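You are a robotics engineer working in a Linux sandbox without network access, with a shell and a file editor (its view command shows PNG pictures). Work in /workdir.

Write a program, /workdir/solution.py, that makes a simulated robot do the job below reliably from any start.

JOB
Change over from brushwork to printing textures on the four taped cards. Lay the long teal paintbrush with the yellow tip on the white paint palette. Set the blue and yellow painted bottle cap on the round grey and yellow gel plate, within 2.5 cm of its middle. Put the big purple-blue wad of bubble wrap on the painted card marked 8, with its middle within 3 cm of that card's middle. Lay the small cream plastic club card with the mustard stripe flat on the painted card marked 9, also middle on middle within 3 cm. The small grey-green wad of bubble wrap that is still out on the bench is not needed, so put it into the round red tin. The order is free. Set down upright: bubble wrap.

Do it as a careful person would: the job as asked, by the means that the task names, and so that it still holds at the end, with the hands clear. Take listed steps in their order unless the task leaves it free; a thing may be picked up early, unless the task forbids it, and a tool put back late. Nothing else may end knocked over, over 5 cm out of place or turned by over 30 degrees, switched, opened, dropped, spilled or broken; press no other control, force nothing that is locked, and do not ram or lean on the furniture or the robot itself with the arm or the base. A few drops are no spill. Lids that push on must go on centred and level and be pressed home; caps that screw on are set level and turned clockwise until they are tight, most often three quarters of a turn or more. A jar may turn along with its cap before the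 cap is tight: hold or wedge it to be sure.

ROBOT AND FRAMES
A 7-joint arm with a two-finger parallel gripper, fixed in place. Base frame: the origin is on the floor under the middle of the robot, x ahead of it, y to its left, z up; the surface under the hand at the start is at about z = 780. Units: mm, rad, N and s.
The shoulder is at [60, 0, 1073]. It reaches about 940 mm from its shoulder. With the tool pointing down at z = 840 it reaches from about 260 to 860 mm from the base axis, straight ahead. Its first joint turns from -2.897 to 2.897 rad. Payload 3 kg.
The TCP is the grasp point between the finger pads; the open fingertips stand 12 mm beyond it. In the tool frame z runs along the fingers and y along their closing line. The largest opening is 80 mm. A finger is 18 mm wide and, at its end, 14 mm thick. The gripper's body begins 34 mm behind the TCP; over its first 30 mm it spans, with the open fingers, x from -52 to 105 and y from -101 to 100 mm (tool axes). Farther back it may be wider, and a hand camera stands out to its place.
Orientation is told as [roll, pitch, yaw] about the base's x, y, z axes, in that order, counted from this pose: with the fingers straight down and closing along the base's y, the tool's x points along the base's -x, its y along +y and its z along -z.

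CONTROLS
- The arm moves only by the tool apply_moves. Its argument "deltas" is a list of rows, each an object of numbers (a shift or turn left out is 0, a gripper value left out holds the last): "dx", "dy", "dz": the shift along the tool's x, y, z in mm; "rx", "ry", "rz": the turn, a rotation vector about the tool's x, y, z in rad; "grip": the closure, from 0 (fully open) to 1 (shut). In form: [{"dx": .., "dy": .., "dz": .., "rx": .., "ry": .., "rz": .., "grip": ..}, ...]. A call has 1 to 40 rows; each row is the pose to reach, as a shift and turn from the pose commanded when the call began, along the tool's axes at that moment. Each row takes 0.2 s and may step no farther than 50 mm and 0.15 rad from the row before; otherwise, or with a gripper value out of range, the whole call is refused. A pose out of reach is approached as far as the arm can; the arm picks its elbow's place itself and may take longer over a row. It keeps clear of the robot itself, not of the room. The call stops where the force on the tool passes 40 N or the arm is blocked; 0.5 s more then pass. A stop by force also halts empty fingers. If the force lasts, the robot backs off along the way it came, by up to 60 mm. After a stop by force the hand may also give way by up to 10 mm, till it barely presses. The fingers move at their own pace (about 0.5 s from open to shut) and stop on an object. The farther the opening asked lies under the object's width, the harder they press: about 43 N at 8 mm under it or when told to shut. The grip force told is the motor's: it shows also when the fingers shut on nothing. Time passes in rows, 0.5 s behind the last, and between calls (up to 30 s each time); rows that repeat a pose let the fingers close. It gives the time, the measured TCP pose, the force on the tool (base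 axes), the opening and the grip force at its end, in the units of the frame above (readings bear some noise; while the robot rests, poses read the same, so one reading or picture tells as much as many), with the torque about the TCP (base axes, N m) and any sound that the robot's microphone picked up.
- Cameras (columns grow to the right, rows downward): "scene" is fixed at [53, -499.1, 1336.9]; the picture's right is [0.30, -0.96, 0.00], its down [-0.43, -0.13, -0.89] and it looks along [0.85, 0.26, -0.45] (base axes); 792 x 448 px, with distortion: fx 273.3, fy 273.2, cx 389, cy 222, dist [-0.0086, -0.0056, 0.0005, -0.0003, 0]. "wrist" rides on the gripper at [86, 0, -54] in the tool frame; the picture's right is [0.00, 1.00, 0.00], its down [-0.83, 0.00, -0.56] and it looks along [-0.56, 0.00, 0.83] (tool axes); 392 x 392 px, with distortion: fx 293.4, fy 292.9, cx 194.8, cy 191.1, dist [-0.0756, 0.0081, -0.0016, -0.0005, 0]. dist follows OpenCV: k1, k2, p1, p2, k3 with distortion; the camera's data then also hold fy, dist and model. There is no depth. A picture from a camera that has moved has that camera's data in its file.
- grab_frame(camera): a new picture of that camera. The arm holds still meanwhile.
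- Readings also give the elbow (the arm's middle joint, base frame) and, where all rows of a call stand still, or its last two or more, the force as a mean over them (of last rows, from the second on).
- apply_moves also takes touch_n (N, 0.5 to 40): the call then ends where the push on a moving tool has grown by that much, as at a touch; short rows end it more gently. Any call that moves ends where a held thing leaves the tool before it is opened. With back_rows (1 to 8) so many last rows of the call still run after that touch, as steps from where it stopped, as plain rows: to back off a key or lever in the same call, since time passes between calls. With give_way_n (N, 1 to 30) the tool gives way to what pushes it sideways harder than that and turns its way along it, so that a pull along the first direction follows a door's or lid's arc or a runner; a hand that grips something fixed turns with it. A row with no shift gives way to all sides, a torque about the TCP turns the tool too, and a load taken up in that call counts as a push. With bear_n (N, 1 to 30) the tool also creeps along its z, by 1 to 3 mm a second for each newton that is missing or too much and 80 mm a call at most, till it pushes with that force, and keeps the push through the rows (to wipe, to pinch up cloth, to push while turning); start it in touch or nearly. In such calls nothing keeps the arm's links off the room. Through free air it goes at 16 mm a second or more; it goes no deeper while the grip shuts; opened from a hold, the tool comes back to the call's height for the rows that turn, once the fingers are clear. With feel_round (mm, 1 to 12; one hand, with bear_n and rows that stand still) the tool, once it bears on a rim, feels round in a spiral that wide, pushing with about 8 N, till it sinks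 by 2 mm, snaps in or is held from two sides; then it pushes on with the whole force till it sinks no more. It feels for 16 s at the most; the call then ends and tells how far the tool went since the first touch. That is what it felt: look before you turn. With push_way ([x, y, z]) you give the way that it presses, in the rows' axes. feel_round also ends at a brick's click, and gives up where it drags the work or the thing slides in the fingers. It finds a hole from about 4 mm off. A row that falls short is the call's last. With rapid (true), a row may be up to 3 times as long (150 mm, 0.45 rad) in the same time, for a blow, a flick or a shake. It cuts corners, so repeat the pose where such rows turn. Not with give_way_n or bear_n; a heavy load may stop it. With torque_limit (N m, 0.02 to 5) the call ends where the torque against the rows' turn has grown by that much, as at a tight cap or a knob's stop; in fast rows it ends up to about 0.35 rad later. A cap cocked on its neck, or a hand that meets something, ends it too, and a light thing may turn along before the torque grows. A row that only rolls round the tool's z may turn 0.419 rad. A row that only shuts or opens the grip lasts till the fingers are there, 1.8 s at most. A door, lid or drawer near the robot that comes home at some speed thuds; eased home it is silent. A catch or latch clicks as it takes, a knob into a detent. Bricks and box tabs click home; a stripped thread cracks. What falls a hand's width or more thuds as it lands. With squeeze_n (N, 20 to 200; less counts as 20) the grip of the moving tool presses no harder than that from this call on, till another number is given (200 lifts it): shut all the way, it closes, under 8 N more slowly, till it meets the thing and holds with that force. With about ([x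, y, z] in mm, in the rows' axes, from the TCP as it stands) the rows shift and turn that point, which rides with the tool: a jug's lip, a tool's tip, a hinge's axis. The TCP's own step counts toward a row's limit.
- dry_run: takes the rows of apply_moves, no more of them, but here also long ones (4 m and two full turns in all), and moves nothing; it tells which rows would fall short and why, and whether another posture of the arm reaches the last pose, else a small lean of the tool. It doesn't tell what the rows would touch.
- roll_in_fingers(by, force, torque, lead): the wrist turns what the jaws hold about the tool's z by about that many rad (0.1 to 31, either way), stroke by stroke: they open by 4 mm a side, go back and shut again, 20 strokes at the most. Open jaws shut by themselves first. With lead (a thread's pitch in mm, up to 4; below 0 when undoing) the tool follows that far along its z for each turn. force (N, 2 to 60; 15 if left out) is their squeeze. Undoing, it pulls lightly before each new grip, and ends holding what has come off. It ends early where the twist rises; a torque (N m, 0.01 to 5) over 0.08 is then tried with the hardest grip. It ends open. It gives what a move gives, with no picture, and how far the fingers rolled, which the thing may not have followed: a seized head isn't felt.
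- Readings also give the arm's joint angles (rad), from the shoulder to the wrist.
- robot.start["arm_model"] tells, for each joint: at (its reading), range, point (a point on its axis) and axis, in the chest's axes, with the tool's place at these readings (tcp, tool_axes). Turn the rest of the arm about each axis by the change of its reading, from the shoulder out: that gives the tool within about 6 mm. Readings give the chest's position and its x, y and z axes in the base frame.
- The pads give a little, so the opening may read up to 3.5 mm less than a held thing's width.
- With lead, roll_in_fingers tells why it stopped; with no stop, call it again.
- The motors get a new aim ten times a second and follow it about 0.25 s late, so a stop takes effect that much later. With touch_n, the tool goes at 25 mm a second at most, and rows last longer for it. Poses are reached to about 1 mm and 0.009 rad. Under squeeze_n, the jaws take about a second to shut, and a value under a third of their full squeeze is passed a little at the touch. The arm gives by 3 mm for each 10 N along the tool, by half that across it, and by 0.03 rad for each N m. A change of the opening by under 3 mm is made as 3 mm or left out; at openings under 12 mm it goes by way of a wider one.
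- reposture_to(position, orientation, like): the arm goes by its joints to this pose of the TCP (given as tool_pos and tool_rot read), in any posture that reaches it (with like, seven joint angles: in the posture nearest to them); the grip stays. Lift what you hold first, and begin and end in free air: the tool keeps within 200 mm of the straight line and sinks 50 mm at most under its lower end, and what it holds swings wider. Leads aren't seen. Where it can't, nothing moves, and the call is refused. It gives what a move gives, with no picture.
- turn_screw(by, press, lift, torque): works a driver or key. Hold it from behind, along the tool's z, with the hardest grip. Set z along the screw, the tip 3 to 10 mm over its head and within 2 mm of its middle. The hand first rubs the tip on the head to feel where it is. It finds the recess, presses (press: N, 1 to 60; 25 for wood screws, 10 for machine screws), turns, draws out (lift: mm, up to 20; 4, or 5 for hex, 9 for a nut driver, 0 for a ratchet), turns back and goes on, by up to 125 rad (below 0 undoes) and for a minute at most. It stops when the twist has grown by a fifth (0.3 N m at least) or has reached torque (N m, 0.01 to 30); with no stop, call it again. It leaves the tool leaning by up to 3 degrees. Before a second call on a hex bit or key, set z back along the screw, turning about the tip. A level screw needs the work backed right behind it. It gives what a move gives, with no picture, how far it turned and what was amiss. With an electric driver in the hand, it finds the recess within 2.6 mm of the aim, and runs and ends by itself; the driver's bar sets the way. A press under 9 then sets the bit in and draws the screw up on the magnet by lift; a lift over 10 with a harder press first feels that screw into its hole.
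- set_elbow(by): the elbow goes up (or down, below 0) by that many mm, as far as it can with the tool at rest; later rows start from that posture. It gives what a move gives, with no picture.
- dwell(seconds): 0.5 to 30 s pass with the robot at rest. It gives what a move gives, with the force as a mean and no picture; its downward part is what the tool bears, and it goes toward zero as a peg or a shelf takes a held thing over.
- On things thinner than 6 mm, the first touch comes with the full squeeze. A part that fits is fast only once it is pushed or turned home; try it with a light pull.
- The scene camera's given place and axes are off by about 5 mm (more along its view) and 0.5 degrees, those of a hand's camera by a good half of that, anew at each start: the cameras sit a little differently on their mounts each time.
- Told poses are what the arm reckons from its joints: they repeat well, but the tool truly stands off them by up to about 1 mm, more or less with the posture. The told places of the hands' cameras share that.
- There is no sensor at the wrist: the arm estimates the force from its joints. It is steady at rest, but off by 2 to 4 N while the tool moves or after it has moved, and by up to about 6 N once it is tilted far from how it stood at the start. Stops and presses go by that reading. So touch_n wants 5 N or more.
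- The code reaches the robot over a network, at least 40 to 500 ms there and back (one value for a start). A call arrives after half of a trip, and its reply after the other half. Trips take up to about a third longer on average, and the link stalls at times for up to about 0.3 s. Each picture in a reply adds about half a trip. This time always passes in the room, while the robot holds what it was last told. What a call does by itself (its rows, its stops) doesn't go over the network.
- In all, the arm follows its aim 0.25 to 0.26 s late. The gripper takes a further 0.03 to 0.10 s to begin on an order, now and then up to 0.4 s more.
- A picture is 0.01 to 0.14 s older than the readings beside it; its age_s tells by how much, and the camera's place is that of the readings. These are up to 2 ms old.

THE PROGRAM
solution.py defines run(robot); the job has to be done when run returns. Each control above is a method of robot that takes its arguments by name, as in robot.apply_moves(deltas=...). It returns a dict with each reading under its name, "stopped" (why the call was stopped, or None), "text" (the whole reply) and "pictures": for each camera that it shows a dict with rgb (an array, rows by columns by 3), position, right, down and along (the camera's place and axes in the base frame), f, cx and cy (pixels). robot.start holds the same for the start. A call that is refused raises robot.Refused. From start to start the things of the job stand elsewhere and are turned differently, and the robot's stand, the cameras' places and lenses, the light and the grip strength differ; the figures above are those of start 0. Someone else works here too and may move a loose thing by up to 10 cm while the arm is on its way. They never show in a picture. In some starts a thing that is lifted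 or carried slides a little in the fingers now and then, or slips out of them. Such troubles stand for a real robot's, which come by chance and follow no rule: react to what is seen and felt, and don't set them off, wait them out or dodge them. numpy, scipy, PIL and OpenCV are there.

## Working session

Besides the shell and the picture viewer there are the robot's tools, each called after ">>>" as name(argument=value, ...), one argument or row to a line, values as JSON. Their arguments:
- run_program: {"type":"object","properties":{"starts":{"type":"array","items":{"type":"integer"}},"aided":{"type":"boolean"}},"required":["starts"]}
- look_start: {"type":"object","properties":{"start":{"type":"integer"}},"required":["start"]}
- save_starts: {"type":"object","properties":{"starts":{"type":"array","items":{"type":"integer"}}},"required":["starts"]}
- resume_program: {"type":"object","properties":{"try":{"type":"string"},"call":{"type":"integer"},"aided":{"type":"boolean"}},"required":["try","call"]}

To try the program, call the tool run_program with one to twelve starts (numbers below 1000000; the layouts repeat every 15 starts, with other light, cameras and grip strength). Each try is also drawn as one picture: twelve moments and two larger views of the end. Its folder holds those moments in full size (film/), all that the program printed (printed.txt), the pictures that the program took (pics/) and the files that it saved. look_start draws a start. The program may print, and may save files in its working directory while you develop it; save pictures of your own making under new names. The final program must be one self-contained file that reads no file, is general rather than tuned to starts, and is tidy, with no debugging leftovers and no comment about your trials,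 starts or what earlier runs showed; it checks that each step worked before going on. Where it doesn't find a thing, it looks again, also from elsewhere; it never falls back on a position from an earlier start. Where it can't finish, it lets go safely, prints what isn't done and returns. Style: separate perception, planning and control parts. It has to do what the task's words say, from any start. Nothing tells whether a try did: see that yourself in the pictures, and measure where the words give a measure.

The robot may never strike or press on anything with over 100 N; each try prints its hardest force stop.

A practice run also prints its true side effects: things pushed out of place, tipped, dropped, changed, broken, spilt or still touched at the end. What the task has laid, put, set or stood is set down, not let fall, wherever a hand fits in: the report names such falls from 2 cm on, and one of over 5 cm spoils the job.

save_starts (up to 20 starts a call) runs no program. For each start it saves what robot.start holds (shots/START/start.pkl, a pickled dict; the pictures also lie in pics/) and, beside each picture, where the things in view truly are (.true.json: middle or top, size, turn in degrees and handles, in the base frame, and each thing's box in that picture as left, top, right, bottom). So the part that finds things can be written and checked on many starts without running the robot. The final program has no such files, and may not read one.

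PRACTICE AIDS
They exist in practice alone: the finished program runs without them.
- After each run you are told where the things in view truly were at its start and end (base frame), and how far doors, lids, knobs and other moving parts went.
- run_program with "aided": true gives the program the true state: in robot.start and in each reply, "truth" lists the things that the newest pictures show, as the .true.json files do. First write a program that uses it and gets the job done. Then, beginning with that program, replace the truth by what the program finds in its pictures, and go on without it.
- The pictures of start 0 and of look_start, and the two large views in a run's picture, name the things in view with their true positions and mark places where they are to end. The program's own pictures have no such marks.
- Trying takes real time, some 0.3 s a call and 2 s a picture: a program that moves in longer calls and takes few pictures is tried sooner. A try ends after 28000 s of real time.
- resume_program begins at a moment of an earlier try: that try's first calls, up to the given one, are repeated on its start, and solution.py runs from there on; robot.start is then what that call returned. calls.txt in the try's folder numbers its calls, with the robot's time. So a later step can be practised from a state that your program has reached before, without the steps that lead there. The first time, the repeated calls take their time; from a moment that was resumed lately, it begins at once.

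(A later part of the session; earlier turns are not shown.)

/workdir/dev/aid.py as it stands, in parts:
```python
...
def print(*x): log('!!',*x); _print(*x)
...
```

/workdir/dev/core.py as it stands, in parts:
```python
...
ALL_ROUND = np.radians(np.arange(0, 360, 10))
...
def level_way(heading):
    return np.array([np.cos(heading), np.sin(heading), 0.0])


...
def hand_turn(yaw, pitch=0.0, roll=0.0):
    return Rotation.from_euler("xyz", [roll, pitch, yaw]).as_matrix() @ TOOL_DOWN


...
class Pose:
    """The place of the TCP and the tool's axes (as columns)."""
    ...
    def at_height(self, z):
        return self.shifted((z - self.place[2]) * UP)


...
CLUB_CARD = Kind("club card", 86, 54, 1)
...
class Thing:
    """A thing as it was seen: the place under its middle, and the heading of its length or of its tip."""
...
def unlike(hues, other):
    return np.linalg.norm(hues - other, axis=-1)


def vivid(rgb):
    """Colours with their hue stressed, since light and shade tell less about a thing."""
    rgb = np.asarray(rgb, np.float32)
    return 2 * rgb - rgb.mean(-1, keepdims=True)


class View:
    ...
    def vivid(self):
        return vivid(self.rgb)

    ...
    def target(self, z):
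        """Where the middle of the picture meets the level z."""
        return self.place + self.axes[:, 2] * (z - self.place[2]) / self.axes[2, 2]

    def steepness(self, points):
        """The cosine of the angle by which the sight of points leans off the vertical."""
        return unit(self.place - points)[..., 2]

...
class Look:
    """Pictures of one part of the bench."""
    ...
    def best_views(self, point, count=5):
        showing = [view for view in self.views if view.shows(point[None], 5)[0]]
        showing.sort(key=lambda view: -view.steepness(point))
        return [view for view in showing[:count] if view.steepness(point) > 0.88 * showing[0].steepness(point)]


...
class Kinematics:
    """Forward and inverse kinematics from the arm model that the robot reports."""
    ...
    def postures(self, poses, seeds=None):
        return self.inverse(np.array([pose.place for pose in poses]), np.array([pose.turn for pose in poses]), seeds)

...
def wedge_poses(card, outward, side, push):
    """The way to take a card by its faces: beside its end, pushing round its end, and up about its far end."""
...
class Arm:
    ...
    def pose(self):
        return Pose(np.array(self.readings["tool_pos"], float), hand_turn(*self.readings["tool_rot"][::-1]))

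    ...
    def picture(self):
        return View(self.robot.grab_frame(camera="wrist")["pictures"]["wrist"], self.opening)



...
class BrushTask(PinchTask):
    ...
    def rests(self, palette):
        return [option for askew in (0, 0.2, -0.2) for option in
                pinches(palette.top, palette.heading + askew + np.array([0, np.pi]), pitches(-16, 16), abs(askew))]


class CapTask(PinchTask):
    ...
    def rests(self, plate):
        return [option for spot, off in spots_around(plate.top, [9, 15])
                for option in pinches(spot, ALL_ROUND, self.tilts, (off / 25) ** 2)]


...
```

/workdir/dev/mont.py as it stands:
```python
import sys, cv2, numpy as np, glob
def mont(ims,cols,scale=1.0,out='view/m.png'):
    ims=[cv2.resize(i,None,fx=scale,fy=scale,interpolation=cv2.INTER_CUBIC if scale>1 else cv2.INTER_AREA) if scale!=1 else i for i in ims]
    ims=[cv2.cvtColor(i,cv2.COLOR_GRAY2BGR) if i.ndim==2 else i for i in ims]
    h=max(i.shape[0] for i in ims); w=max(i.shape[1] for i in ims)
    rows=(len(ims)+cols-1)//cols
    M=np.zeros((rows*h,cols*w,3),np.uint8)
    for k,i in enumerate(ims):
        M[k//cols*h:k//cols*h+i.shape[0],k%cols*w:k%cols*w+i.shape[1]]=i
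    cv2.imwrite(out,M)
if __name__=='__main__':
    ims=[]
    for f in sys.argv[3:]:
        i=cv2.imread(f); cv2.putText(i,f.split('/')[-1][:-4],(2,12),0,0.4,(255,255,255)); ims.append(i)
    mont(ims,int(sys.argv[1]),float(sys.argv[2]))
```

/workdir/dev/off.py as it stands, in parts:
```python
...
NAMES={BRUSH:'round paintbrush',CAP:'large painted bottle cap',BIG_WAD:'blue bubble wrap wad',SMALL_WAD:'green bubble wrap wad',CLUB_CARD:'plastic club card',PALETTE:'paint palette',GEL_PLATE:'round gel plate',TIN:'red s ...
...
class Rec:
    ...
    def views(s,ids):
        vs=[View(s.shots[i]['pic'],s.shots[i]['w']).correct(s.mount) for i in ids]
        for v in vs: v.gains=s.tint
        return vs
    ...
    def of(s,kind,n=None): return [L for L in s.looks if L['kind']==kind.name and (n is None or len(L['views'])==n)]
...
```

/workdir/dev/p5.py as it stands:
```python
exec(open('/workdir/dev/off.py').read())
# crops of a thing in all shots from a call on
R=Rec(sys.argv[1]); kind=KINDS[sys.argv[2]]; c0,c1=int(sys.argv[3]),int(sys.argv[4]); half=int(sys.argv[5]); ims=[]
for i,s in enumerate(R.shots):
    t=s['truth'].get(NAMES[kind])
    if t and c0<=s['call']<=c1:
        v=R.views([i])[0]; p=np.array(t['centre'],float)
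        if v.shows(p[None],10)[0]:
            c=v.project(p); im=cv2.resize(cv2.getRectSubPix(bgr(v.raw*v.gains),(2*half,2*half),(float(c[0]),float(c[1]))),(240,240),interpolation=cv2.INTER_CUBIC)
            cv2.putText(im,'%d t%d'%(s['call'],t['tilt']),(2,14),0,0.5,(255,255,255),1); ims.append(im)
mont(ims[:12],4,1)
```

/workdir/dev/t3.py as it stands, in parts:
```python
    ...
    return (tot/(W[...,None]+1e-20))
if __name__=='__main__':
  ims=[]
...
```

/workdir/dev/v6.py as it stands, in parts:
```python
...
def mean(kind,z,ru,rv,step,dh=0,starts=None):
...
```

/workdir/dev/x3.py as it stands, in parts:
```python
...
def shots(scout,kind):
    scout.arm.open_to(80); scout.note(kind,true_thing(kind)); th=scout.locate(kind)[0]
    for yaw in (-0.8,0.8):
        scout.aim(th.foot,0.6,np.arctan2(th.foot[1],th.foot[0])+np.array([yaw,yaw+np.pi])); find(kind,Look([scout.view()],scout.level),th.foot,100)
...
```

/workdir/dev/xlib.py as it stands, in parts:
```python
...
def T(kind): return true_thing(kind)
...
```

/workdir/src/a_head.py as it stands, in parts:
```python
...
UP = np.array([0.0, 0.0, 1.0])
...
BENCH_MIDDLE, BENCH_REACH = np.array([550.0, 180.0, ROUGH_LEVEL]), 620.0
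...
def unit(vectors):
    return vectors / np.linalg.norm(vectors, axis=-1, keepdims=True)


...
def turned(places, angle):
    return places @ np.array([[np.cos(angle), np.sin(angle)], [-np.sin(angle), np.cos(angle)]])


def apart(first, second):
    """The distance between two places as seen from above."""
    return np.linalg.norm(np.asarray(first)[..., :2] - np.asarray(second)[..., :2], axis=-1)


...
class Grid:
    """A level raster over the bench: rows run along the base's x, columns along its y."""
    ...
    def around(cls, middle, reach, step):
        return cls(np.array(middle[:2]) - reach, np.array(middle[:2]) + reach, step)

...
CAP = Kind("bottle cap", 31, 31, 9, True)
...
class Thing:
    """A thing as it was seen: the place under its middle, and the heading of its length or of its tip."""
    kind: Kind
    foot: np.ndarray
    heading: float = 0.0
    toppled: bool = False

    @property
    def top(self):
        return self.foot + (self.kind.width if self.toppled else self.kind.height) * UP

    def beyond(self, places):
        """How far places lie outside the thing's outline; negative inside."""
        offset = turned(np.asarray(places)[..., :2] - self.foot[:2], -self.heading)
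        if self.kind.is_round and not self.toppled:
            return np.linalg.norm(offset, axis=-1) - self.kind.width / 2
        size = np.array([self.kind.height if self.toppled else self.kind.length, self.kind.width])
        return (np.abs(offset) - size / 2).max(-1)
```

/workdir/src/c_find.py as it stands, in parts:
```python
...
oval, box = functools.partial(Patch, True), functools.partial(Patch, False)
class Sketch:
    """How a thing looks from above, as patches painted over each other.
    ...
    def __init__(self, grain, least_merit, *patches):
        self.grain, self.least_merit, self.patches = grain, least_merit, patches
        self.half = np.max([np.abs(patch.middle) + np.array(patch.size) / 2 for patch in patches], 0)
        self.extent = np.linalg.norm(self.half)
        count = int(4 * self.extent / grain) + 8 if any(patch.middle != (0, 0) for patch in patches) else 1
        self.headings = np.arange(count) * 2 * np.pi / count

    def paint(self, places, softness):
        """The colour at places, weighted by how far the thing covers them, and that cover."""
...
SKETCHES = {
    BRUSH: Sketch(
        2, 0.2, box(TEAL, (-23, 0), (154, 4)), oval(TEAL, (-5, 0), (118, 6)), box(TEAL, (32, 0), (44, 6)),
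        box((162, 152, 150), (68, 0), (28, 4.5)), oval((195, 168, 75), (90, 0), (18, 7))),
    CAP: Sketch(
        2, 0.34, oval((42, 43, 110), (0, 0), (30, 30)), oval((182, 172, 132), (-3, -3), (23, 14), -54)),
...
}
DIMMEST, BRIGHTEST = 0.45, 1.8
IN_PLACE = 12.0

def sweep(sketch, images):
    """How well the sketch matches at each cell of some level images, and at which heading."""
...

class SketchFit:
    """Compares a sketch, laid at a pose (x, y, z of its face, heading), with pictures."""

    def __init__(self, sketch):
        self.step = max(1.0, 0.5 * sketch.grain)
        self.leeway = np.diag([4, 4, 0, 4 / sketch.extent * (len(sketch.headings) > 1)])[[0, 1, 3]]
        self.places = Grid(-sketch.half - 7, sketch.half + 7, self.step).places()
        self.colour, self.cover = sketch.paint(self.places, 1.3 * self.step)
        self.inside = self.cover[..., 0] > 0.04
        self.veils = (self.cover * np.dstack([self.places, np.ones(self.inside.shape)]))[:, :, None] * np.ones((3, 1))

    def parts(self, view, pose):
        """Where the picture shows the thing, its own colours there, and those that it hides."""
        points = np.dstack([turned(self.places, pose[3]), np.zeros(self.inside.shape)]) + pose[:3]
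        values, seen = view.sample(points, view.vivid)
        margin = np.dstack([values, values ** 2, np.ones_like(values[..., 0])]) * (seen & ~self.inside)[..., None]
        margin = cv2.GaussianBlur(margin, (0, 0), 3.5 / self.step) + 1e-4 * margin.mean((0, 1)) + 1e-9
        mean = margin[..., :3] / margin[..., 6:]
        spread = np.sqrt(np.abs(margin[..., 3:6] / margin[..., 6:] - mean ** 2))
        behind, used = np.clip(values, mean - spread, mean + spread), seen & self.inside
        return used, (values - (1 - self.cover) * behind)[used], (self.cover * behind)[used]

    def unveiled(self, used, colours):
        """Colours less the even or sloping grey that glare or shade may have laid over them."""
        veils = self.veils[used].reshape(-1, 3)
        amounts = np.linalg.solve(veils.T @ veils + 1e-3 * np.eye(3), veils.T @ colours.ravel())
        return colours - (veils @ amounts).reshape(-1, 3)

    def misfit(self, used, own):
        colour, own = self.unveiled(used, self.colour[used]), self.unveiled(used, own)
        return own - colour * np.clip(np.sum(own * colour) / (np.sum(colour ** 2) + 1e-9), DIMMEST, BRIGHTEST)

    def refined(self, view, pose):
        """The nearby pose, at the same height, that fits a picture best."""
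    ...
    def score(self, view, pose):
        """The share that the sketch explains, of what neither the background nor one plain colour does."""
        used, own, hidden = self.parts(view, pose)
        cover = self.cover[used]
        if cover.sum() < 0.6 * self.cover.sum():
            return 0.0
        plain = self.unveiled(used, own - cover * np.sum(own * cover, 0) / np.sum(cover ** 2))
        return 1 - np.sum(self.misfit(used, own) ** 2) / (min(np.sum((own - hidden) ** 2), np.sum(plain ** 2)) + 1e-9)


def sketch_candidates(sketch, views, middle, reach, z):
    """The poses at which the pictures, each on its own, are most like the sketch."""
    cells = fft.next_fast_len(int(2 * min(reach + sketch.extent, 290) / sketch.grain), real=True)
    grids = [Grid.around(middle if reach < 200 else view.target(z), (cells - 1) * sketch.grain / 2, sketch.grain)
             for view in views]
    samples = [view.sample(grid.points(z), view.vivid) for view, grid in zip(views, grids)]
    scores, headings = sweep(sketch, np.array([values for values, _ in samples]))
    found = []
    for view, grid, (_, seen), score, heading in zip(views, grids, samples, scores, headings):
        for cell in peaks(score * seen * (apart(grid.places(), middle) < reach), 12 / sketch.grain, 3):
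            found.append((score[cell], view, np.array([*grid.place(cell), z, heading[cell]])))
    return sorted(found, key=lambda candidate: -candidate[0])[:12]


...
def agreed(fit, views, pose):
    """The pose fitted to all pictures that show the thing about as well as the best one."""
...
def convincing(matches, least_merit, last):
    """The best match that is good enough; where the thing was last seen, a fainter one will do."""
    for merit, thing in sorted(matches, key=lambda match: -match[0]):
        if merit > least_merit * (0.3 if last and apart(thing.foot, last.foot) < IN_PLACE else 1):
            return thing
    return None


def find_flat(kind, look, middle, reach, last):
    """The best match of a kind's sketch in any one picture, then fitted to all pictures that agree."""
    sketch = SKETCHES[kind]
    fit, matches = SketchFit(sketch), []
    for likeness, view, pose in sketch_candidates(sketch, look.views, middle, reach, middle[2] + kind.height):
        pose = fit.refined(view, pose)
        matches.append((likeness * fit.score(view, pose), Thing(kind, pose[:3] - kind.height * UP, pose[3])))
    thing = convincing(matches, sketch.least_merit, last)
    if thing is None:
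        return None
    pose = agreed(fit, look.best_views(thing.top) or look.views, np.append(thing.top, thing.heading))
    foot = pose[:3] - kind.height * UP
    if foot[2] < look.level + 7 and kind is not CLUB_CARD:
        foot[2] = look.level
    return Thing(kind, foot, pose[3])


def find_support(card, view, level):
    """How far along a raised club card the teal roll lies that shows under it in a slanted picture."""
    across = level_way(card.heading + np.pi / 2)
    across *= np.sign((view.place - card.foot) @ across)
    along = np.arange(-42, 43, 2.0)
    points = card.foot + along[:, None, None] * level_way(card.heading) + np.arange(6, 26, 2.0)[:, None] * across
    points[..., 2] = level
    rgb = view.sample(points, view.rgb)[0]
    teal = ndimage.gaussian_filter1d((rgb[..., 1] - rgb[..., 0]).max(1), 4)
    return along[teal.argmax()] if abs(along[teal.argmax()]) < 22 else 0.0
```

```bash
cd /workdir; cut -c1-150 runs/029_start58/log.txt | grep -vE "^ *(File|~|return|r=|raise)|\* (wooden|large)" | sed -n '4,200p' | awk '!/\* plastic/ || NR>75' | grep -v "^ *find"; python3 dev/p5.py runs/029_start58 "bottle cap" 50 400 25; cp view/m.png view/a.png; python3 dev/p5.py runs/029_start58 "club card" 100 400 60; python3 -c "
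import cv2,numpy as np
a,b=cv2.imread('view/a.png'),cv2.imread('view/m.png'); cv2.imwrite('view/m.png',np.vstack([a[:480],b[:480]]))"
```

```text
!! 1.0
38 apply [355.1, 425.1, 881.1] [ 0.   -0.47 -0.  ] F [1.2, 0.1, 0.5] w 80.0 0.0   
39 apply [355.1, 424.9, 881.0] [ 0.   -0.47 -0.  ] F [1.4, 0.2, 0.3] w 45.0 0.0   
40 apply [354.7, 426.1, 805.0] [ 0.   -0.47  0.  ] F [0.7, 0.0, -0.1] w 45.0 0.1 {'touch_n': 8.0}  
41 apply [355.3, 426.6, 795.0] [ 0.   -0.47  0.01] F [1.2, -0.4, 0.6] w 45.0 0.0 {'touch_n': 6.0} stopped in row 17: the force on the tool changed by 
42 apply [355.1, 426.4, 797.1] [ 0.   -0.47  0.  ] F [0.8, -0.1, 0.0] w 45.0 0.1   
43 apply [355.9, 425.9, 797.0] [ 0.   -0.47  0.  ] F [1.2, -0.7, -0.5] w 30.2 22.6 {'squeeze_n': 25}  
44 apply [355.3, 425.6, 856.9] [ 0.   -0.47  0.  ] F [0.5, -1.1, -0.1] w 30.2 22.2   
!! bottle cap [359.0, 425.0, 845.0] -177.0 0
45 apply [369.9, 426.9, 841.9] [0.01 0.92 0.01] F [1.8, 0.8, -0.8] w 29.1 21.8   
!! bottle cap [358.0, 427.0, 833.0] -112.0 80
46 apply [369.1, 425.2, 808.4] [-0.02  0.93 -0.02] F [1.2, 0.6, -1.8] w 29.1 22.3 {'touch_n': 8.0}  
47 apply [369.7, 426.2, 803.4] [-0.01  0.92 -0.  ] F [0.9, 0.9, -0.7] w 29.1 21.5 {'touch_n': 6.0} stopped in row 10: the force on the tool changed by
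!! 2.313525667933959
48 apply [369.8, 426.1, 804.4] [-0.01  0.92 -0.  ] F [1.2, 0.8, -1.0] w 29.1 22.3   
!! bottle cap [358.0, 426.0, 797.0] -109.0 81
49 apply [369.8, 426.1, 804.4] [-0.01  0.92 -0.  ] F [1.1, 0.8, -1.0] w 39.0 0.1   
!! bottle cap [378.0, 428.0, 784.0] -17.0 180
50 apply [354.6, 426.1, 801.1] [ 0.   -0.47 -0.  ] F [1.0, 0.6, 0.8] w 39.0 0.0   
!! bottle cap [378.0, 428.0, 784.0] -17.0 180
51 apply [355.0, 425.9, 801.1] [ 0.   -0.47 -0.  ] F [0.9, 0.7, 0.9] w 0.0 17.0 {'squeeze_n': 25}  
!! bottle cap [378.0, 428.0, 784.0] -17.0 180
52 apply [355.5, 425.2, 861.0] [ 0.   -0.47 -0.  ] F [1.4, -0.6, 0.4] w 0.0 17.1   
53 apply [362.1, 426.8, 835.8] [-0.   0.8 -0. ] F [0.6, -0.7, -1.0] w 0.0 16.8   
!! bottle cap [378.0, 428.0, 784.0] -17.0 180
54 apply [362.7, 426.1, 802.7] [-0.   0.8 -0. ] F [0.7, 1.0, -0.9] w 0.0 17.3 {'touch_n': 8.0}  
55 apply [362.4, 425.8, 794.8] [0.  0.8 0. ] F [-0.4, 0.6, -0.7] w 0.0 17.3 {'touch_n': 6.0} stopped in row 13: the force on the tool changed by as mu
!! -0.3679502227540752
!! bottle cap [386.0, 427.0, 784.0] -20.0 180
56 apply [362.4, 425.7, 794.9] [0.  0.8 0. ] F [-0.5, 0.7, -1.1] w 41.0 0.1   
57 apply [361.8, 425.4, 864.4] [0.  0.8 0. ] F [1.2, 0.8, -0.5] w 41.0 0.0   
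58 apply [361.9, 425.5, 864.8] [0.  0.8 0. ] F [1.2, 0.9, -0.5] w 79.8 0.1   
!! bottle cap [386.0, 427.0, 784.0] -20.0 180
  support -12.0
85 apply [330.7, 181.0, 886.7] [ 0.49  0.   -3.14] F [0.6, -0.9, 0.1] w 79.8 0.2   
87 apply [330.4, 180.7, 887.1] [ 0.49  0.   -3.14] F [0.2, -0.8, 1.0] w 22.7 0.0   
88 apply [330.7, 181.1, 810.7] [ 0.49  0.   -3.14] F [1.2, -0.5, 0.3] w 22.7 0.1 {'touch_n': 7}  
89 apply [330.5, 181.4, 802.9] [ 0.48  0.   -3.14] F [0.4, -0.8, 1.4] w 22.7 0.0 {'touch_n': 5} stopped in row 13: the force on the tool changed by as
90 apply [330.4, 172.6, 803.3] [ 0.49 -0.   -3.14] F [2.0, 0.0, 0.6] w 22.7 0.0   
91 apply [331.0, 173.0, 806.0] [ 0.5  -0.   -3.14] F [1.9, -1.4, 8.8] w 15.0 21.7 {'squeeze_n': 20}  
92 apply [331.0, 133.2, 861.2] [ 0.48  0.   -3.14] F [1.8, -0.9, -0.1] w 0.5 22.4   
93 apply [330.9, 133.4, 858.2] [ 0.48  0.   -3.14] F [1.7, -0.6, 0.9] w 0.5 22.2   
94 apply [330.9, 133.3, 858.2] [ 0.48  0.   -3.14] F [1.7, -0.8, 0.7] w 11.5 0.1   
95 apply [330.4, 123.2, 852.8] [ 0.48 -0.   -3.14] F [1.2, 0.0, 0.1] w 11.5 0.0   
96 apply [330.4, 123.3, 852.9] [ 0.48  0.   -3.14] F [1.2, -0.1, 0.0] w 1.0 21.6 {'squeeze_n': 20}  
97 apply [329.8, 123.2, 912.1] [ 0.48  0.   -3.14] F [0.1, -0.4, -0.6] w 1.0 21.8   
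100 apply [350.6, 285.5, 927.5] [-0.7  0.  -0. ] F [0.7, -0.5, 0.4] w 1.0 21.7   
101 apply [350.0, 286.0, 850.7] [-0.69 -0.   -0.  ] F [0.8, -0.1, -0.3] w 1.0 21.9 {'touch_n': 7}  
102 apply [350.1, 286.7, 841.1] [-0.7  0.  -0. ] F [0.5, -1.1, 1.8] w 1.0 21.7 {'touch_n': 5} stopped in row 16: the force on the tool changed by as m
103 apply [349.8, 285.7, 841.7] [-0.7  0.  -0. ] F [0.1, -0.7, 1.4] w 1.0 22.2   
104 apply [349.9, 285.7, 841.7] [-0.7  0.  -0. ] F [0.4, -0.9, 0.5] w 23.8 0.2   
105 apply [349.8, 328.1, 807.0] [-0.52 -0.    0.  ] F [-0.1, -1.0, -0.6] w 23.8 0.1   
106 apply [349.5, 327.7, 866.6] [-0.52 -0.    0.  ] F [-0.2, -0.8, 0.1] w 23.8 0.0   
107 apply [349.5, 327.7, 866.8] [-0.52 -0.    0.  ] F [-0.2, -0.6, 0.1] w 80.0 0.0   
!! club card [349.0, 271.0, 781.0] -90.0 180
151 apply [347.0, 270.5, 812.4] [-0.    0.01  0.49] F [-0.4, 0.7, 0.5] w 15.8 0.1   
152 apply [350.1, 271.1, 801.5] [ 0.01 -0.    0.5 ] F [0.1, 1.5, 0.3] w 15.8 0.1 {'touch_n': 8.0}  
153 apply [349.8, 271.5, 793.3] [ 0.  -0.   0.5] F [-0.6, 0.9, 1.6] w 16.0 0.1 {'touch_n': 6.0} stopped in row 14: the force on the tool changed by as
!! touch 0.2999999999999545
      * plastic[400.0, 271.0, 781.0] y-63.0 t180 was [348.0, 271.0, 781.0]
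154 apply [409.6, 271.5, 793.4] [0.  0.  1.1] F [-1.0, 0.3, 8.0] w 15.8 0.0 {'bear_n': 6}  
!! club card [400.0, 271.0, 781.0] -63.0 180
155 apply [409.5, 271.1, 851.6] [0.  0.  1.1] F [1.4, 0.2, 0.0] w 15.8 0.0   
156 apply [409.5, 271.3, 851.6] [0.  0.  1.1] F [1.4, 0.1, 0.1] w 80.0 0.1   
157 apply [409.5, 271.3, 851.6] [0.  0.  1.1] F [1.4, 0.1, 0.1] w 15.8 0.1   
160 apply [399.7, 270.5, 816.1] [-0.   0.3  0.5] F [0.6, 2.0, -0.5] w 15.8 0.0   
161 apply [400.5, 270.5, 802.6] [-0.    0.3   0.51] F [1.2, 1.0, -0.9] w 15.8 0.0 {'touch_n': 8.0}  
162 apply [400.0, 271.2, 795.5] [-0.    0.3   0.51] F [0.1, 0.5, 0.9] w 15.8 0.1 {'touch_n': 6.0} stopped in row 13: the force on the tool changed by 
!! touch 0.37628027054063296
      * plastic[361.0, 265.0, 781.0] y-85.0 t180 was [399.0, 271.0, 781.0]
163 apply [339.8, 270.5, 795.4] [-0.   0.3 -0.7] F [-0.2, 1.0, 3.1] w 16.0 1.1 {'bear_n': 6}  
!! club card [361.0, 265.0, 781.0] -85.0 180
164 apply [339.5, 270.4, 854.8] [-0.   0.3 -0.7] F [0.9, 0.9, -0.4] w 15.8 0.0   
165 apply [339.7, 270.5, 854.7] [-0.   0.3 -0.7] F [1.0, 0.8, -0.1] w 80.0 0.0   
166 apply [339.7, 270.5, 854.7] [-0.   0.3 -0.7] F [1.0, 0.9, 0.0] w 15.8 0.0   
169 apply [359.5, 264.6, 813.6] [0.  0.  0.5] F [1.1, 1.5, 0.6] w 15.8 0.0   
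170 apply [359.5, 265.4, 800.3] [ 0.  -0.   0.5] F [1.3, 0.6, 1.0] w 15.8 0.1 {'touch_n': 8.0}  
171 apply [359.5, 265.4, 793.2] [ 0.  -0.   0.5] F [2.2, 1.1, 1.5] w 15.8 0.0 {'touch_n': 6.0} stopped in row 11: the force on the tool changed by as 
!! touch 0.20000000000004547
      * plastic[354.0, 273.0, 781.0] y-72.0 t180 was [361.0, 265.0, 781.0]
172 apply [350.7, 274.8, 793.4] [0.  0.  1.3] F [1.0, -1.8, 9.2] w 15.8 0.4 {'bear_n': 6}  
!! club card [354.0, 273.0, 781.0] -72.0 180
173 apply [349.7, 274.5, 850.2] [ 0.  -0.   1.3] F [0.3, 1.0, -1.0] w 15.8 0.0   
174 apply [349.6, 274.7, 850.3] [0.  0.  1.3] F [0.2, 1.0, -0.8] w 79.8 0.1   
end cpu 33
```

View /workdir/view/m.png

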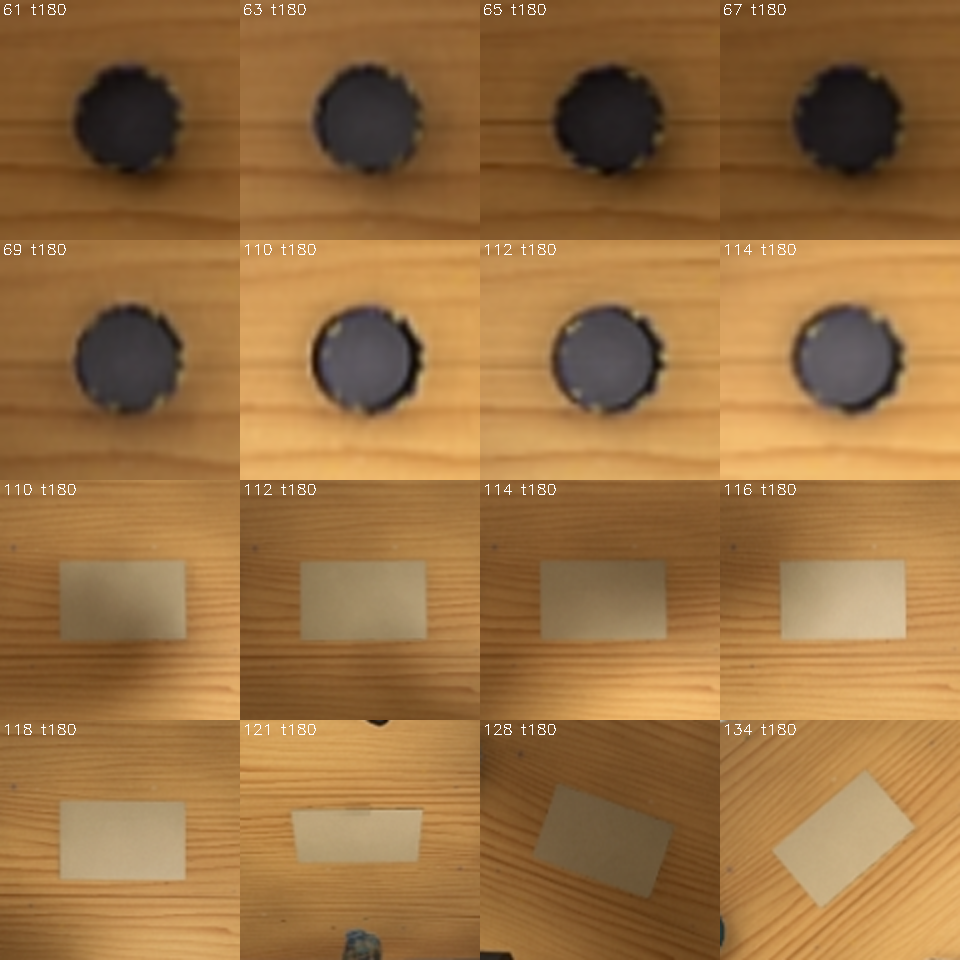

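```bash
cd /workdir
cat > dev/k1.py <<'E'
exec(open('/workdir/dev/off.py').read())
K=Kinematics(pickle.load(open('shots/0/start.pkl','rb')))
ys=np.arange(-600,650,50); print('y   ',ys)
for edge in (180,230,280):
    for name,f in (('flip',lambda y,a:Pose(np.array([edge+50,y,794.]),hand_turn(np.pi+a,np.radians(-78)))),
                   ('wedge+',lambda y,a:wedge_poses(Thing(CLUB_CARD,np.array([edge+10,y,780.])),level_way(np.pi+a),1,0)[0]),
                   ('wedge-',lambda y,a:wedge_poses(Thing(CLUB_CARD,np.array([edge+10,y,780.])),level_way(np.pi+a),-1,0)[0]),
                   ('drag',lambda y,a:Pose(np.array([edge+20,y,793.]),hand_turn(np.arctan2(y,edge-40))))):
        P=[f(y,0) for y in ys]; r=np.minimum(K.postures(P)[1],K.postures([p.at_height(950) for p in P])[1]); print(edge,name.ljust(6),(r*100).round().astype(int))
print(hand_turn(np.pi,np.radians(-78)).round(2))
print(K.postures([Pose(np.array([280,400,794.]),hand_turn(np.pi,np.radians(-78)))]))
for i in range(15): 
    s=pickle.load(open(f'shots/{i}/start.pkl','rb')); print(s['chest position'],end=' ')
E
python3 dev/k1.py
```

```text
y    [-600 -550 -500 -450 -400 -350 -300 -250 -200 -150 -100  -50    0   50  100  150  200  250  300  350  400  450  500  550  600]
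180 flip   [-100    2    4    6    8    9   10    0 -100   33   39   45   44   45   48   52   59   64   69   75   82   87   78   68   55]
180 wedge+ [  18   12    7    4    8   12 -100 -100 -100 -100 -100 -100 -100 -100 -100 -100 -100 -100    7   22   37   53   69   86  105]
180 wedge- [ 105   86   69   53   37   22    7 -100 -100 -100 -100 -100 -100 -100 -100 -100 -100 -100    7   22   37   53   69   86   88]
180 drag   [ 109   90   72   56   41   26   13 -100 -100 -100 -100 -100 -100 -100 -100 -100 -100 -100   13   26   41   56   72   90  109]
230 flip   [-100 -100    1    3    5    6    6    6   29   33   39   45   51   53   55   59   62   67   72   78   85   79   70   59   42]
230 wedge+ [  23   18   14   12   14 -100 -100 -100 -100 -100 -100 -100 -100 -100 -100 -100 -100 -100    8   23   38   54   70   87  106]
230 wedge- [ 106   87   70   54   38   23    8 -100 -100 -100 -100 -100 -100 -100 -100 -100 -100 -100    8   23   38   54   70   85   81]
230 drag   [ 107   95   78   62   47   33   20    8 -100 -100 -100 -100 -100 -100 -100 -100 -100    8   20   33   47   62   78   95  107]
280 flip   [-100 -100 -100    0    1    2    2   25   29   33   39   45   51   54   57   61   65   70   75   82   78   70   60   45 -100]
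280 wedge+ [  27   25   21   19   21 -100 -100 -100 -100 -100 -100 -100 -100 -100 -100 -100 -100 -100   12   26   41   56   72   89  105]
280 wedge- [ 105   89   72   56   41   26   12 -100 -100 -100 -100 -100 -100 -100 -100 -100 -100 -100   12   26   41   56   72   78   74]
280 drag   [ 103  102   85   69   55   41   29   17    7 -100 -100 -100 -100 -100 -100 -100    7   17   29   41   55   69   85  102  103]
[[ 0.21 -0.   -0.98]
 [-0.   -1.    0.  ]
 [-0.98  0.   -0.21]]
(array([[ 0.71,  0.86,  0.03,  1.78,  0.72,  1.72, -2.8 ]]), array([0.85]))
[0.0, -0.0, 1073.1] [-0.1, -0.2, 1072.9] [-0.0, -0.0, 1073.0] [0.1, 0.2, 1073.2] [0.0, 0.2, 1072.9] [0.1, 0.1, 1073.0] [-0.0, -0.1, 1072.8] [-0.1, -0.1, 1073.0] [-0.0, -0.1, 1073.1] [0.1, 0.0, 1073.0] [0.1, 0.2, 1072.9] [-0.1, 0.0, 1072.9] [-0.1, -0.1, 1073.0] [0.2, 0.1, 1072.9] [0.0, -0.0, 1073.0] 
```

```bash
cd /workdir; cp -r src dev/src_before_recov; python3 - <<'E'
p='src/a_head.py'; s=open(p).read()
s=s.replace('''    """A thing as it was seen: the place under its middle, and the heading of its length or of its tip."""''','''    """A thing as it was seen: the place under its middle, and the heading of its length or of its tip.

    A toppled thing lies on its side, and an upturned one on its face.
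    """''')
s=s.replace('''    toppled: bool = False

''','''    toppled: bool = False
    upturned: bool = False

''')
open(p,'w').write(s)
p='src/c_find.py'; s=open(p).read()
s=s.replace('''        count = int(4 * self.extent / grain) + 8 if any(patch.middle != (0, 0) for patch in patches) else 1
''','''        self.is_plain = len(patches) == 1
        is_round = all(patch.is_oval and patch.middle == (0, 0) for patch in patches)
        count = 1 if is_round else int(4 * self.extent / grain) + 8
''')
s=s.replace('''DIMMEST, BRIGHTEST = 0.45, 1.8
''','''UNDERSIDES = {CAP: Sketch(2, 0.3, oval((66, 58, 64), (0, 0), (31, 31))),
              CLUB_CARD: Sketch(3, 0.3, box((185, 163, 120), (0, 0), (86, 54)))}
DIMMEST, BRIGHTEST = 0.45, 1.8
''')
s=s.replace('''class SketchFit:
    """Compares a sketch, laid at a pose (x, y, z of its face, heading), with pictures."""

    def __init__(self, sketch):
        self.step = max(1.0, 0.5 * sketch.grain)
''','''def sweep_plain(sketch, images):
    """As sweep, for a sketch of one colour: an even patch of that colour with an edge all round it."""
    lightness = images.mean(3, keepdims=True) + 20
    edges = np.tanh(np.linalg.norm(np.concatenate(np.gradient(images, axis=(1, 2)), 3) / lightness, axis=3) / 0.12)
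    alike = np.exp(-0.5 * (np.linalg.norm(unit(images + 10) - unit(vivid(sketch.patches[0].colour) + 10), axis=3) / 0.25) ** 2)
    places = Grid.around((0, 0), (int(sketch.extent / sketch.grain) + 2) * sketch.grain, sketch.grain).places()
    scores = []
    for heading in sketch.headings:
        cover = sketch.paint(turned(places, -heading), sketch.grain)[1][..., 0]
        rim, core = (cover * (1 - cover)) ** 3, 1.0 * (cover > 0.98)
        scores.append([cv2.filter2D(edge, -1, rim / rim.sum()) ** 2 * cv2.filter2D(even, -1, core / core.sum())
                       for edge, even in zip(edges, alike * (1 - edges))])
    return np.max(scores, 0), sketch.headings[np.argmax(scores, 0)]


class SketchFit:
    """Compares a sketch, laid at a pose (x, y, z of its face, heading) and with a slope, with pictures."""

    def __init__(self, sketch, slope=(0.0, 0.0)):
        self.step, self.is_plain, self.slope = max(1.0, 0.5 * sketch.grain), sketch.is_plain, slope
''')
s=s.replace('''        points = np.dstack([turned(self.places, pose[3]), np.zeros(self.inside.shape)]) + pose[:3]
''','''        points = np.dstack([turned(self.places, pose[3]), self.places @ self.slope]) + pose[:3]
''')
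s=s.replace('''        plain = self.unveiled(used, own - cover * np.sum(own * cover, 0) / np.sum(cover ** 2))
        return 1 - np.sum(self.misfit(used, own) ** 2) / (min(np.sum((own - hidden) ** 2), np.sum(plain ** 2)) + 1e-9)
''','''        rests = [own - hidden]
        if not self.is_plain:
            rests.append(self.unveiled(used, own - cover * np.sum(own * cover, 0) / np.sum(cover ** 2)))
        return 1 - np.sum(self.misfit(used, own) ** 2) / (min(np.sum(rest ** 2) for rest in rests) + 1e-9)
''')
s=s.replace("    scores, headings = sweep(sketch, np.array(","    scores, headings = (sweep_plain if sketch.is_plain else sweep)(sketch, np.array(")
open(p,'w').write(s)
E
cat > dev/u1.py <<'E'
exec(open('/workdir/dev/off.py').read())
def ms(kind,look,middle,reach):
    sk=UNDERSIDES[kind]; fit=SketchFit(sk); out=[]
    for l,v,p in sketch_candidates(sk,look.views,middle,reach,middle[2]+kind.height):
        p=fit.refined(v,p); out.append((l*fit.score(v,p),l,p))
    return sorted(out,key=lambda m:-m[0])
def rep(r,ids,kind,survey):
    look=Look(r.views(ids),r.level); T=r.shots[ids[-1]]['truth'][NAMES[kind]]; c=np.array(T['centre'],float); t0=time.time()
    m=ms(kind,look,BENCH_MIDDLE+5*UP if survey else np.array([c[0]+20,c[1]-10,r.level]),BENCH_REACH if survey else 170)
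    good=[x for x in m if apart(x[2],c)<15]; bad=[x for x in m if apart(x[2],c)>=15]
    f=lambda L:'%.2f(%.2f) %s'%(L[0][0],L[0][1],L[0][2].round()) if L else '-'
    print(r.dir[5:],kind.name,len(ids),'tilt',T['tilt'],'true',f(good),'| rival',f(bad),'t%.1f'%(time.time()-t0))
if __name__=='__main__':
  r=Rec('runs/029_start58'); print([(i,s['call']) for i,s in enumerate(r.shots)])
  r=Rec('runs/028_start0'); print([(i,s['call']) for i,s in enumerate(r.shots)])
E
python3 dev/u1.py
```

```text
[(0, 2), (1, 4), (2, 6), (3, 8), (4, 10), (5, 12), (6, 14), (7, 16), (8, 18), (9, 20), (10, 22), (11, 24), (12, 26), (13, 28), (14, 30), (15, 32), (16, 34), (17, 36), (18, 61), (19, 63), (20, 65), (21, 67), (22, 69), (23, 71), (24, 73), (25, 75), (26, 77), (27, 79), (28, 82), (29, 86), (30, 110), (31, 112), (32, 114), (33, 116), (34, 118), (35, 121), (36, 124), (37, 126), (38, 128), (39, 130), (40, 132), (41, 134), (42, 136), (43, 138), (44, 140), (45, 142), (46, 144), (47, 146), (48, 148), (49, 177), (50, 179), (51, 181), (52, 183), (53, 185)]
[(0, 2), (1, 4), (2, 6), (3, 8), (4, 10), (5, 12), (6, 14), (7, 16), (8, 18), (9, 20), (10, 22), (11, 24), (12, 26), (13, 28), (14, 30), (15, 32), (16, 34), (17, 36), (18, 49), (19, 51), (20, 53), (21, 55), (22, 57), (23, 61), (24, 63), (25, 65), (26, 67), (27, 69), (28, 73), (29, 75), (30, 77), (31, 79), (32, 81), (33, 83), (34, 85), (35, 87), (36, 89), (37, 91), (38, 93), (39, 95), (40, 97), (41, 99), (42, 101), (43, 122), (44, 124), (45, 126), (46, 128), (47, 130), (48, 132), (49, 134), (50, 136), (51, 138), (52, 140), (53, 143), (54, 170), (55, 172), (56, 174), (57, 176), (58, 178), (59, 192), (60, 194), (61, 196), (62, 198), (63, 200), (64, 214), (65, 216), (66, 218), (67, 220), (68, 222)]
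```

```bash
cd /workdir; cat > dev/u2.py <<'E'
__name__='x'; exec(open('/workdir/dev/u1.py').read())
R=lambda a,b:list(range(a,b+1))
r=Rec('runs/029_start58')
rep(r,R(18,22),CAP,0); rep(r,R(30,34),CAP,0); rep(r,R(36,48),CAP,1); rep(r,R(30,34),CLUB_CARD,0); rep(r,R(49,53),CLUB_CARD,0); rep(r,R(36,48),CLUB_CARD,1)
r=Rec('runs/028_start0')
for a in (54,59,64): rep(r,R(a,a+4),CLUB_CARD,0)
r=Rec('runs/022_start55')
for L in r.of(CAP)[3:6]: rep(r,L['views'],CAP,len(L['views'])>5)
for d in ('runs/022_start54','runs/022_start56','runs/020_start47'):
    r=Rec(d)
    for k in (CAP,CLUB_CARD):
        for L in r.of(k)[:2]: rep(r,L['views'],k,len(L['views'])>5)
E
python3 dev/u2.py
```

```text
029_start58 bottle cap 5 tilt 180 true 0.49(0.51) [387. 429. 789.   0.] | rival 0.25(0.35) [507. 468. 789.   0.] t0.5
029_start58 bottle cap 5 tilt 180 true 0.50(0.52) [385. 428. 789.   0.] | rival 0.24(0.37) [548. 403. 789.   0.] t0.4
029_start58 bottle cap 13 tilt 180 true 0.45(0.46) [383. 427. 794.   0.] | rival 0.44(0.48) [169. 294. 794.   0.] t1.0
029_start58 club card 5 tilt 180 true 0.71(0.71) [349. 273. 781.   2.] | rival 0.18(0.23) [518. 243. 781.   5.] t1.9
029_start58 club card 5 tilt 180 true 0.74(0.75) [355. 274. 781.   5.] | rival 0.15(0.21) [518. 246. 781.   5.] t2.0
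029_start58 club card 13 tilt 180 true 0.73(0.74) [351. 274. 786.   2.] | rival 0.28(0.34) [590.   4. 786.   2.] t5.5
028_start0 club card 5 tilt 180 true 0.69(0.73) [824. -60. 781.   5.] | rival 0.27(0.36) [822. -86. 781.   1.] t1.8
028_start0 club card 5 tilt 170 true 0.59(0.65) [794. -64. 781.   5.] | rival 0.22(0.25) [ 967. -150.  781.    5.] t1.9
028_start0 club card 5 tilt 179 true 0.63(0.66) [763. -68. 781.   5.] | rival 0.27(0.34) [773. -46. 781.   2.] t2.4
022_start55 bottle cap 5 tilt 143 true 0.41(0.43) [827. 196. 791.   0.] | rival 0.28(0.43) [904.  99. 791.   0.] t0.7
022_start55 bottle cap 13 tilt 143 true 0.40(0.46) [826. 200. 794.   0.] | rival 0.40(0.46) [ 272. -135.  794.    0.] t1.4
022_start55 bottle cap 13 tilt 143 true 0.41(0.42) [829. 198. 794.   0.] | rival 0.37(0.39) [960.   4. 794.   0.] t1.2
022_start54 bottle cap 13 tilt 0 true - | rival 0.34(0.39) [954.   7. 794.   0.] t1.2
022_start54 bottle cap 5 tilt 0 true - | rival 0.24(0.32) [228. 200. 789.   0.] t0.7
022_start54 club card 13 tilt 0 true 0.29(0.35) [433.  91. 786.   5.] | rival 0.31(0.42) [ 418. -264.  786.    2.] t6.1
022_start54 club card 5 tilt 0 true 0.25(0.34) [433.  92. 781.   2.] | rival 0.16(0.26) [430. 112. 781.   5.] t2.3
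022_start56 bottle cap 13 tilt 0 true - | rival 0.45(0.50) [ 721. -310.  794.    0.] t1.1
022_start56 bottle cap 5 tilt 0 true - | rival 0.27(0.31) [394. 267. 790.   0.] t0.7
022_start56 club card 13 tilt 0 true 0.39(0.45) [377. 237. 786.   5.] | rival 0.33(0.42) [141. -85. 786.   0.] t5.9
022_start56 club card 5 tilt 0 true 0.22(0.34) [385. 241. 782.   2.] | rival 0.17(0.26) [381. 261. 782.   2.] t2.1
020_start47 bottle cap 13 tilt 0 true - | rival 0.38(0.41) [858. 200. 794.   0.] t1.0
020_start47 bottle cap 5 tilt 0 true - | rival 0.37(0.40) [318. 317. 789.   0.] t0.5
020_start47 club card 13 tilt 0 true 0.44(0.49) [325. 288. 786.   5.] | rival 0.34(0.39) [590. 151. 786.   5.] t4.6
020_start47 club card 5 tilt 0 true 0.27(0.36) [330. 289. 781.   5.] | rival 0.18(0.27) [330. 308. 781.   2.] t1.9
```

```bash
cd /workdir; python3 - <<'E'
p='src/c_find.py'; s=open(p).read()
s=s.replace('''UNDERSIDES = {CAP: Sketch(2, 0.3, oval((66, 58, 64), (0, 0), (31, 31))),
              CLUB_CARD: Sketch(3, 0.3,''','''UNDERSIDES = {CAP: Sketch(2, 0.32, oval((66, 58, 64), (0, 0), (31, 31))),
              CLUB_CARD: Sketch(3, 0.46,''')
s=s.replace('''    edges = np.tanh(np.linalg.norm(np.concatenate(np.gradient(images, axis=(1, 2)), 3) / lightness, axis=3) / 0.12)
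    alike = np.exp(-0.5 * (np.linalg.norm(unit(images + 10) - unit(vivid(sketch.patches[0].colour) + 10), axis=3) / 0.25) ** 2)
''','''    edges = np.tanh(np.linalg.norm(np.concatenate(np.gradient(images, axis=(1, 2)), 3) / lightness, axis=3) / 0.12)
    alike = np.exp(-0.5 * (unlike(unit(images + 10), unit(vivid(sketch.patches[0].colour) + 10)) / 0.25) ** 2)
''')
a=s.index('def find_flat('); b=s.index('def find_support(')
s=s[:a]+'''def shown_before(sketch, pose, likeness, before):
    """Whether an earlier look has about as good a match of the sketch at a pose."""
    views = before.best_views(pose[:3])
    return bool(views) and any(old > 0.7 * likeness for old, *_ in sketch_candidates(sketch, views, pose, 12, pose[2]))


def find_flat(kind, look, middle, reach, last, before=None):
    """The best match of a kind's sketch in any one picture, then fitted to all pictures that agree.

    With an earlier look it is the plain underside that is sought, among what has come since then.
    """
    upturned = before is not None
    sketch = (UNDERSIDES if upturned else SKETCHES)[kind]
    fit, matches = SketchFit(sketch), []
    for likeness, view, pose in sketch_candidates(sketch, look.views, middle, reach, middle[2] + kind.height):
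        pose = fit.refined(view, pose)
        if not (upturned and shown_before(sketch, pose, likeness, before)):
            matches.append((likeness * fit.score(view, pose), Thing(kind, pose[:3] - kind.height * UP, pose[3])))
    thing = convincing(matches, sketch.least_merit, last if last and last.upturned == upturned else None)
    if thing is None:
        return None
    pose = agreed(fit, look.best_views(thing.top) or look.views, np.append(thing.top, thing.heading))
    foot = pose[:3] - kind.height * UP
    if upturned and abs(foot[2] - look.level) > 30:
        return None
    if foot[2] < look.level + 7 and kind is not CLUB_CARD:
        foot[2] = look.level
    return Thing(kind, foot, pose[3], upturned=upturned)


def find_slope(card, view):
    """How a club card rises along its length and its width, from a slanted picture."""
    def score(slope):
        fit = SketchFit((UNDERSIDES if card.upturned else SKETCHES)[CLUB_CARD], slope)
        return fit.score(view, fit.refined(view, np.append(card.top, card.heading)))

    slopes = [slope * level_way(heading)[:2] for slope in (0.1, 0.2, 0.3) for heading in ALL_ROUND[::3]]
    return max([np.zeros(2)] + slopes, key=score)


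'''+s[b:]
open(p,'w').write(s)
E
cat > dev/u3.py <<'E'
exec(open('/workdir/dev/off.py').read())
for d in sys.argv[1:]:
    r=Rec(d)
    for L in r.of(CLUB_CARD,5):
        i=L['views'][-1]+1
        if i>=len(r.shots) or not L['thing']: continue
        v=r.views([i])[0]; T=r.shots[i]['truth'][NAMES[CLUB_CARD]]; card=Thing(CLUB_CARD,*L['thing'][:2])
        if not 0.55<v.steepness(card.foot)<0.8 or apart(v.target(card.foot[2]),card.foot)>40: continue
        t0=time.time(); sl=find_slope(card,v)
        print(d[5:],'z-level %.1f'%(card.foot[2]-r.level),'true',T['centre'],T['yaw'],T['tilt'],'slope',sl,'world',turned(sl,card.heading),'t%.1f'%(time.time()-t0))
E
python3 dev/u3.py runs/018* runs/019* runs/020* runs/022*; ls runs/021_start39; grep -c . runs/021_start39/log.txt
```

```text
018_start30 z-level 17.0 true [380.0, 137.0, 797.0] -90.0 0 slope [0. 0.] world [0. 0.] t2.5
018_start30 z-level 15.4 true [380.0, 137.0, 797.0] -90.0 0 slope [0. 0.] world [0. 0.] t2.0
018_start31 z-level 16.2 true [330.0, 137.0, 797.0] -90.0 0 slope [0. 0.] world [0. 0.] t2.5
018_start31 z-level 14.5 true [330.0, 137.0, 797.0] -90.0 0 slope [0. 0.] world [0. 0.] t2.3
019_start32 z-level 14.1 true [330.0, 287.0, 797.0] -90.0 0 slope [0. 0.] world [0. 0.] t2.8
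019_start32 z-level 12.5 true [330.0, 266.0, 793.0] -91.0 17 slope [-0.3  0. ] world [0.01 0.3 ] t2.4
019_start32 z-level 10.3 true [330.0, 266.0, 793.0] -91.0 17 slope [-0.3  0. ] world [0.  0.3] t2.3
019_start32 z-level 10.3 true [330.0, 266.0, 793.0] -91.0 17 slope [-0.3  0. ] world [0.01 0.3 ] t2.4
019_start32 z-level 11.1 true [330.0, 266.0, 793.0] -91.0 17 slope [-0.3  0. ] world [0.  0.3] t2.6
019_start32 z-level 9.5 true [330.0, 266.0, 793.0] -91.0 17 slope [-0.3  0. ] world [0.  0.3] t1.7
019_start32 z-level 11.1 true [330.0, 266.0, 793.0] -91.0 17 slope [-0.3  0. ] world [0.  0.3] t1.8
019_start32 z-level 10.8 true [330.0, 266.0, 793.0] -91.0 17 slope [-0.3  0. ] world [0.  0.3] t1.7
019_start32 z-level 11.6 true [330.0, 266.0, 793.0] -91.0 17 slope [-0.3  0. ] world [0.01 0.3 ] t2.4
019_start33 z-level 16.1 true [430.0, 187.0, 797.0] -90.0 0 slope [0.05 0.09] world [ 0.09 -0.05] t1.8
019_start35 z-level 15.1 true [367.0, 139.0, 797.0] -83.0 0 slope [0.05 0.09] world [ 0.09 -0.04] t1.9
019_start36 z-level 14.0 true [330.0, 287.0, 797.0] -90.0 0 slope [0. 0.] world [0. 0.] t2.3
019_start37 z-level 15.3 true [330.0, 287.0, 797.0] -90.0 0 slope [0.05 0.09] world [ 0.09 -0.05] t1.8
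019_start38 z-level 14.7 true [380.0, 237.0, 797.0] -90.0 0 slope [0.09 0.05] world [ 0.05 -0.09] t1.8
019_start38 z-level 12.7 true [380.0, 223.0, 794.0] -89.0 18 slope [-0.3  0. ] world [-0.01  0.3 ] t1.9
019_start38 z-level 12.8 true [380.0, 223.0, 794.0] -89.0 18 slope [-0.3  0. ] world [-0.01  0.3 ] t1.9
019_start38 z-level 9.9 true [380.0, 220.0, 794.0] -88.0 18 slope [-0.3  0. ] world [-0.01  0.3 ] t2.0
019_start38 z-level 11.5 true [380.0, 220.0, 794.0] -88.0 18 slope [-0.3  0. ] world [-0.01  0.3 ] t2.4
019_start38 z-level 10.7 true [380.0, 219.0, 793.0] -90.0 17 slope [-0.3  0. ] world [-0.   0.3] t2.4
019_start38 z-level 10.6 true [380.0, 219.0, 793.0] -90.0 17 slope [-0.3  0. ] world [-0.   0.3] t2.3
019_start38 z-level 11.7 true [380.0, 219.0, 793.0] -90.0 17 slope [-0.3  0. ] world [-0.01  0.3 ] t2.1
019_start38 z-level 11.3 true [379.0, 220.0, 793.0] -89.0 17 slope [-0.3  0. ] world [-0.   0.3] t1.8
020_start39 z-level 14.9 true [428.0, 83.0, 797.0] -90.0 0 slope [0. 0.] world [0. 0.] t2.2
020_start47 z-level 15.8 true [330.0, 287.0, 797.0] -90.0 0 slope [0.09 0.05] world [ 0.05 -0.09] t1.9
020_start48 z-level 15.2 true [430.0, 187.0, 797.0] -90.0 0 slope [0. 0.] world [0. 0.] t2.5
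020_start53 z-level 12.6 true [380.0, 237.0, 797.0] -90.0 0 slope [0. 0.] world [0. 0.] t2.2
022_start54 z-level 16.2 true [430.0, 87.0, 797.0] -90.0 0 slope [0. 0.] world [0. 0.] t1.8
022_start55 z-level 15.8 true [430.0, 87.0, 797.0] -90.0 0 slope [0. 0.] world [0. 0.] t1.8
022_start56 z-level 15.0 true [380.0, 237.0, 797.0] -90.0 0 slope [0. 0.] world [0. 0.] t2.0
022_start57 z-level 15.2 true [380.0, 137.0, 797.0] -90.0 0 slope [0. 0.] world [0. 0.] t2.5
022_start57 z-level 16.3 true [380.0, 137.0, 797.0] -90.0 0 slope [0. 0.] world [0. 0.] t2.5
022_start58 z-level 16.1 true [330.0, 137.0, 797.0] -90.0 0 slope [0. 0.] world [0. 0.] t2.7
022_start58 z-level 15.8 true [330.0, 137.0, 797.0] -90.0 0 slope [0. 0.] world [0. 0.] t2.2
022_start59 z-level 15.4 true [380.0, 237.0, 797.0] -90.0 0 slope [0.09 0.05] world [ 0.05 -0.09] t2.2
calls.txt
film
film.png
log.txt
pics
printed.txt
rec.pkl
solution.py
203
```

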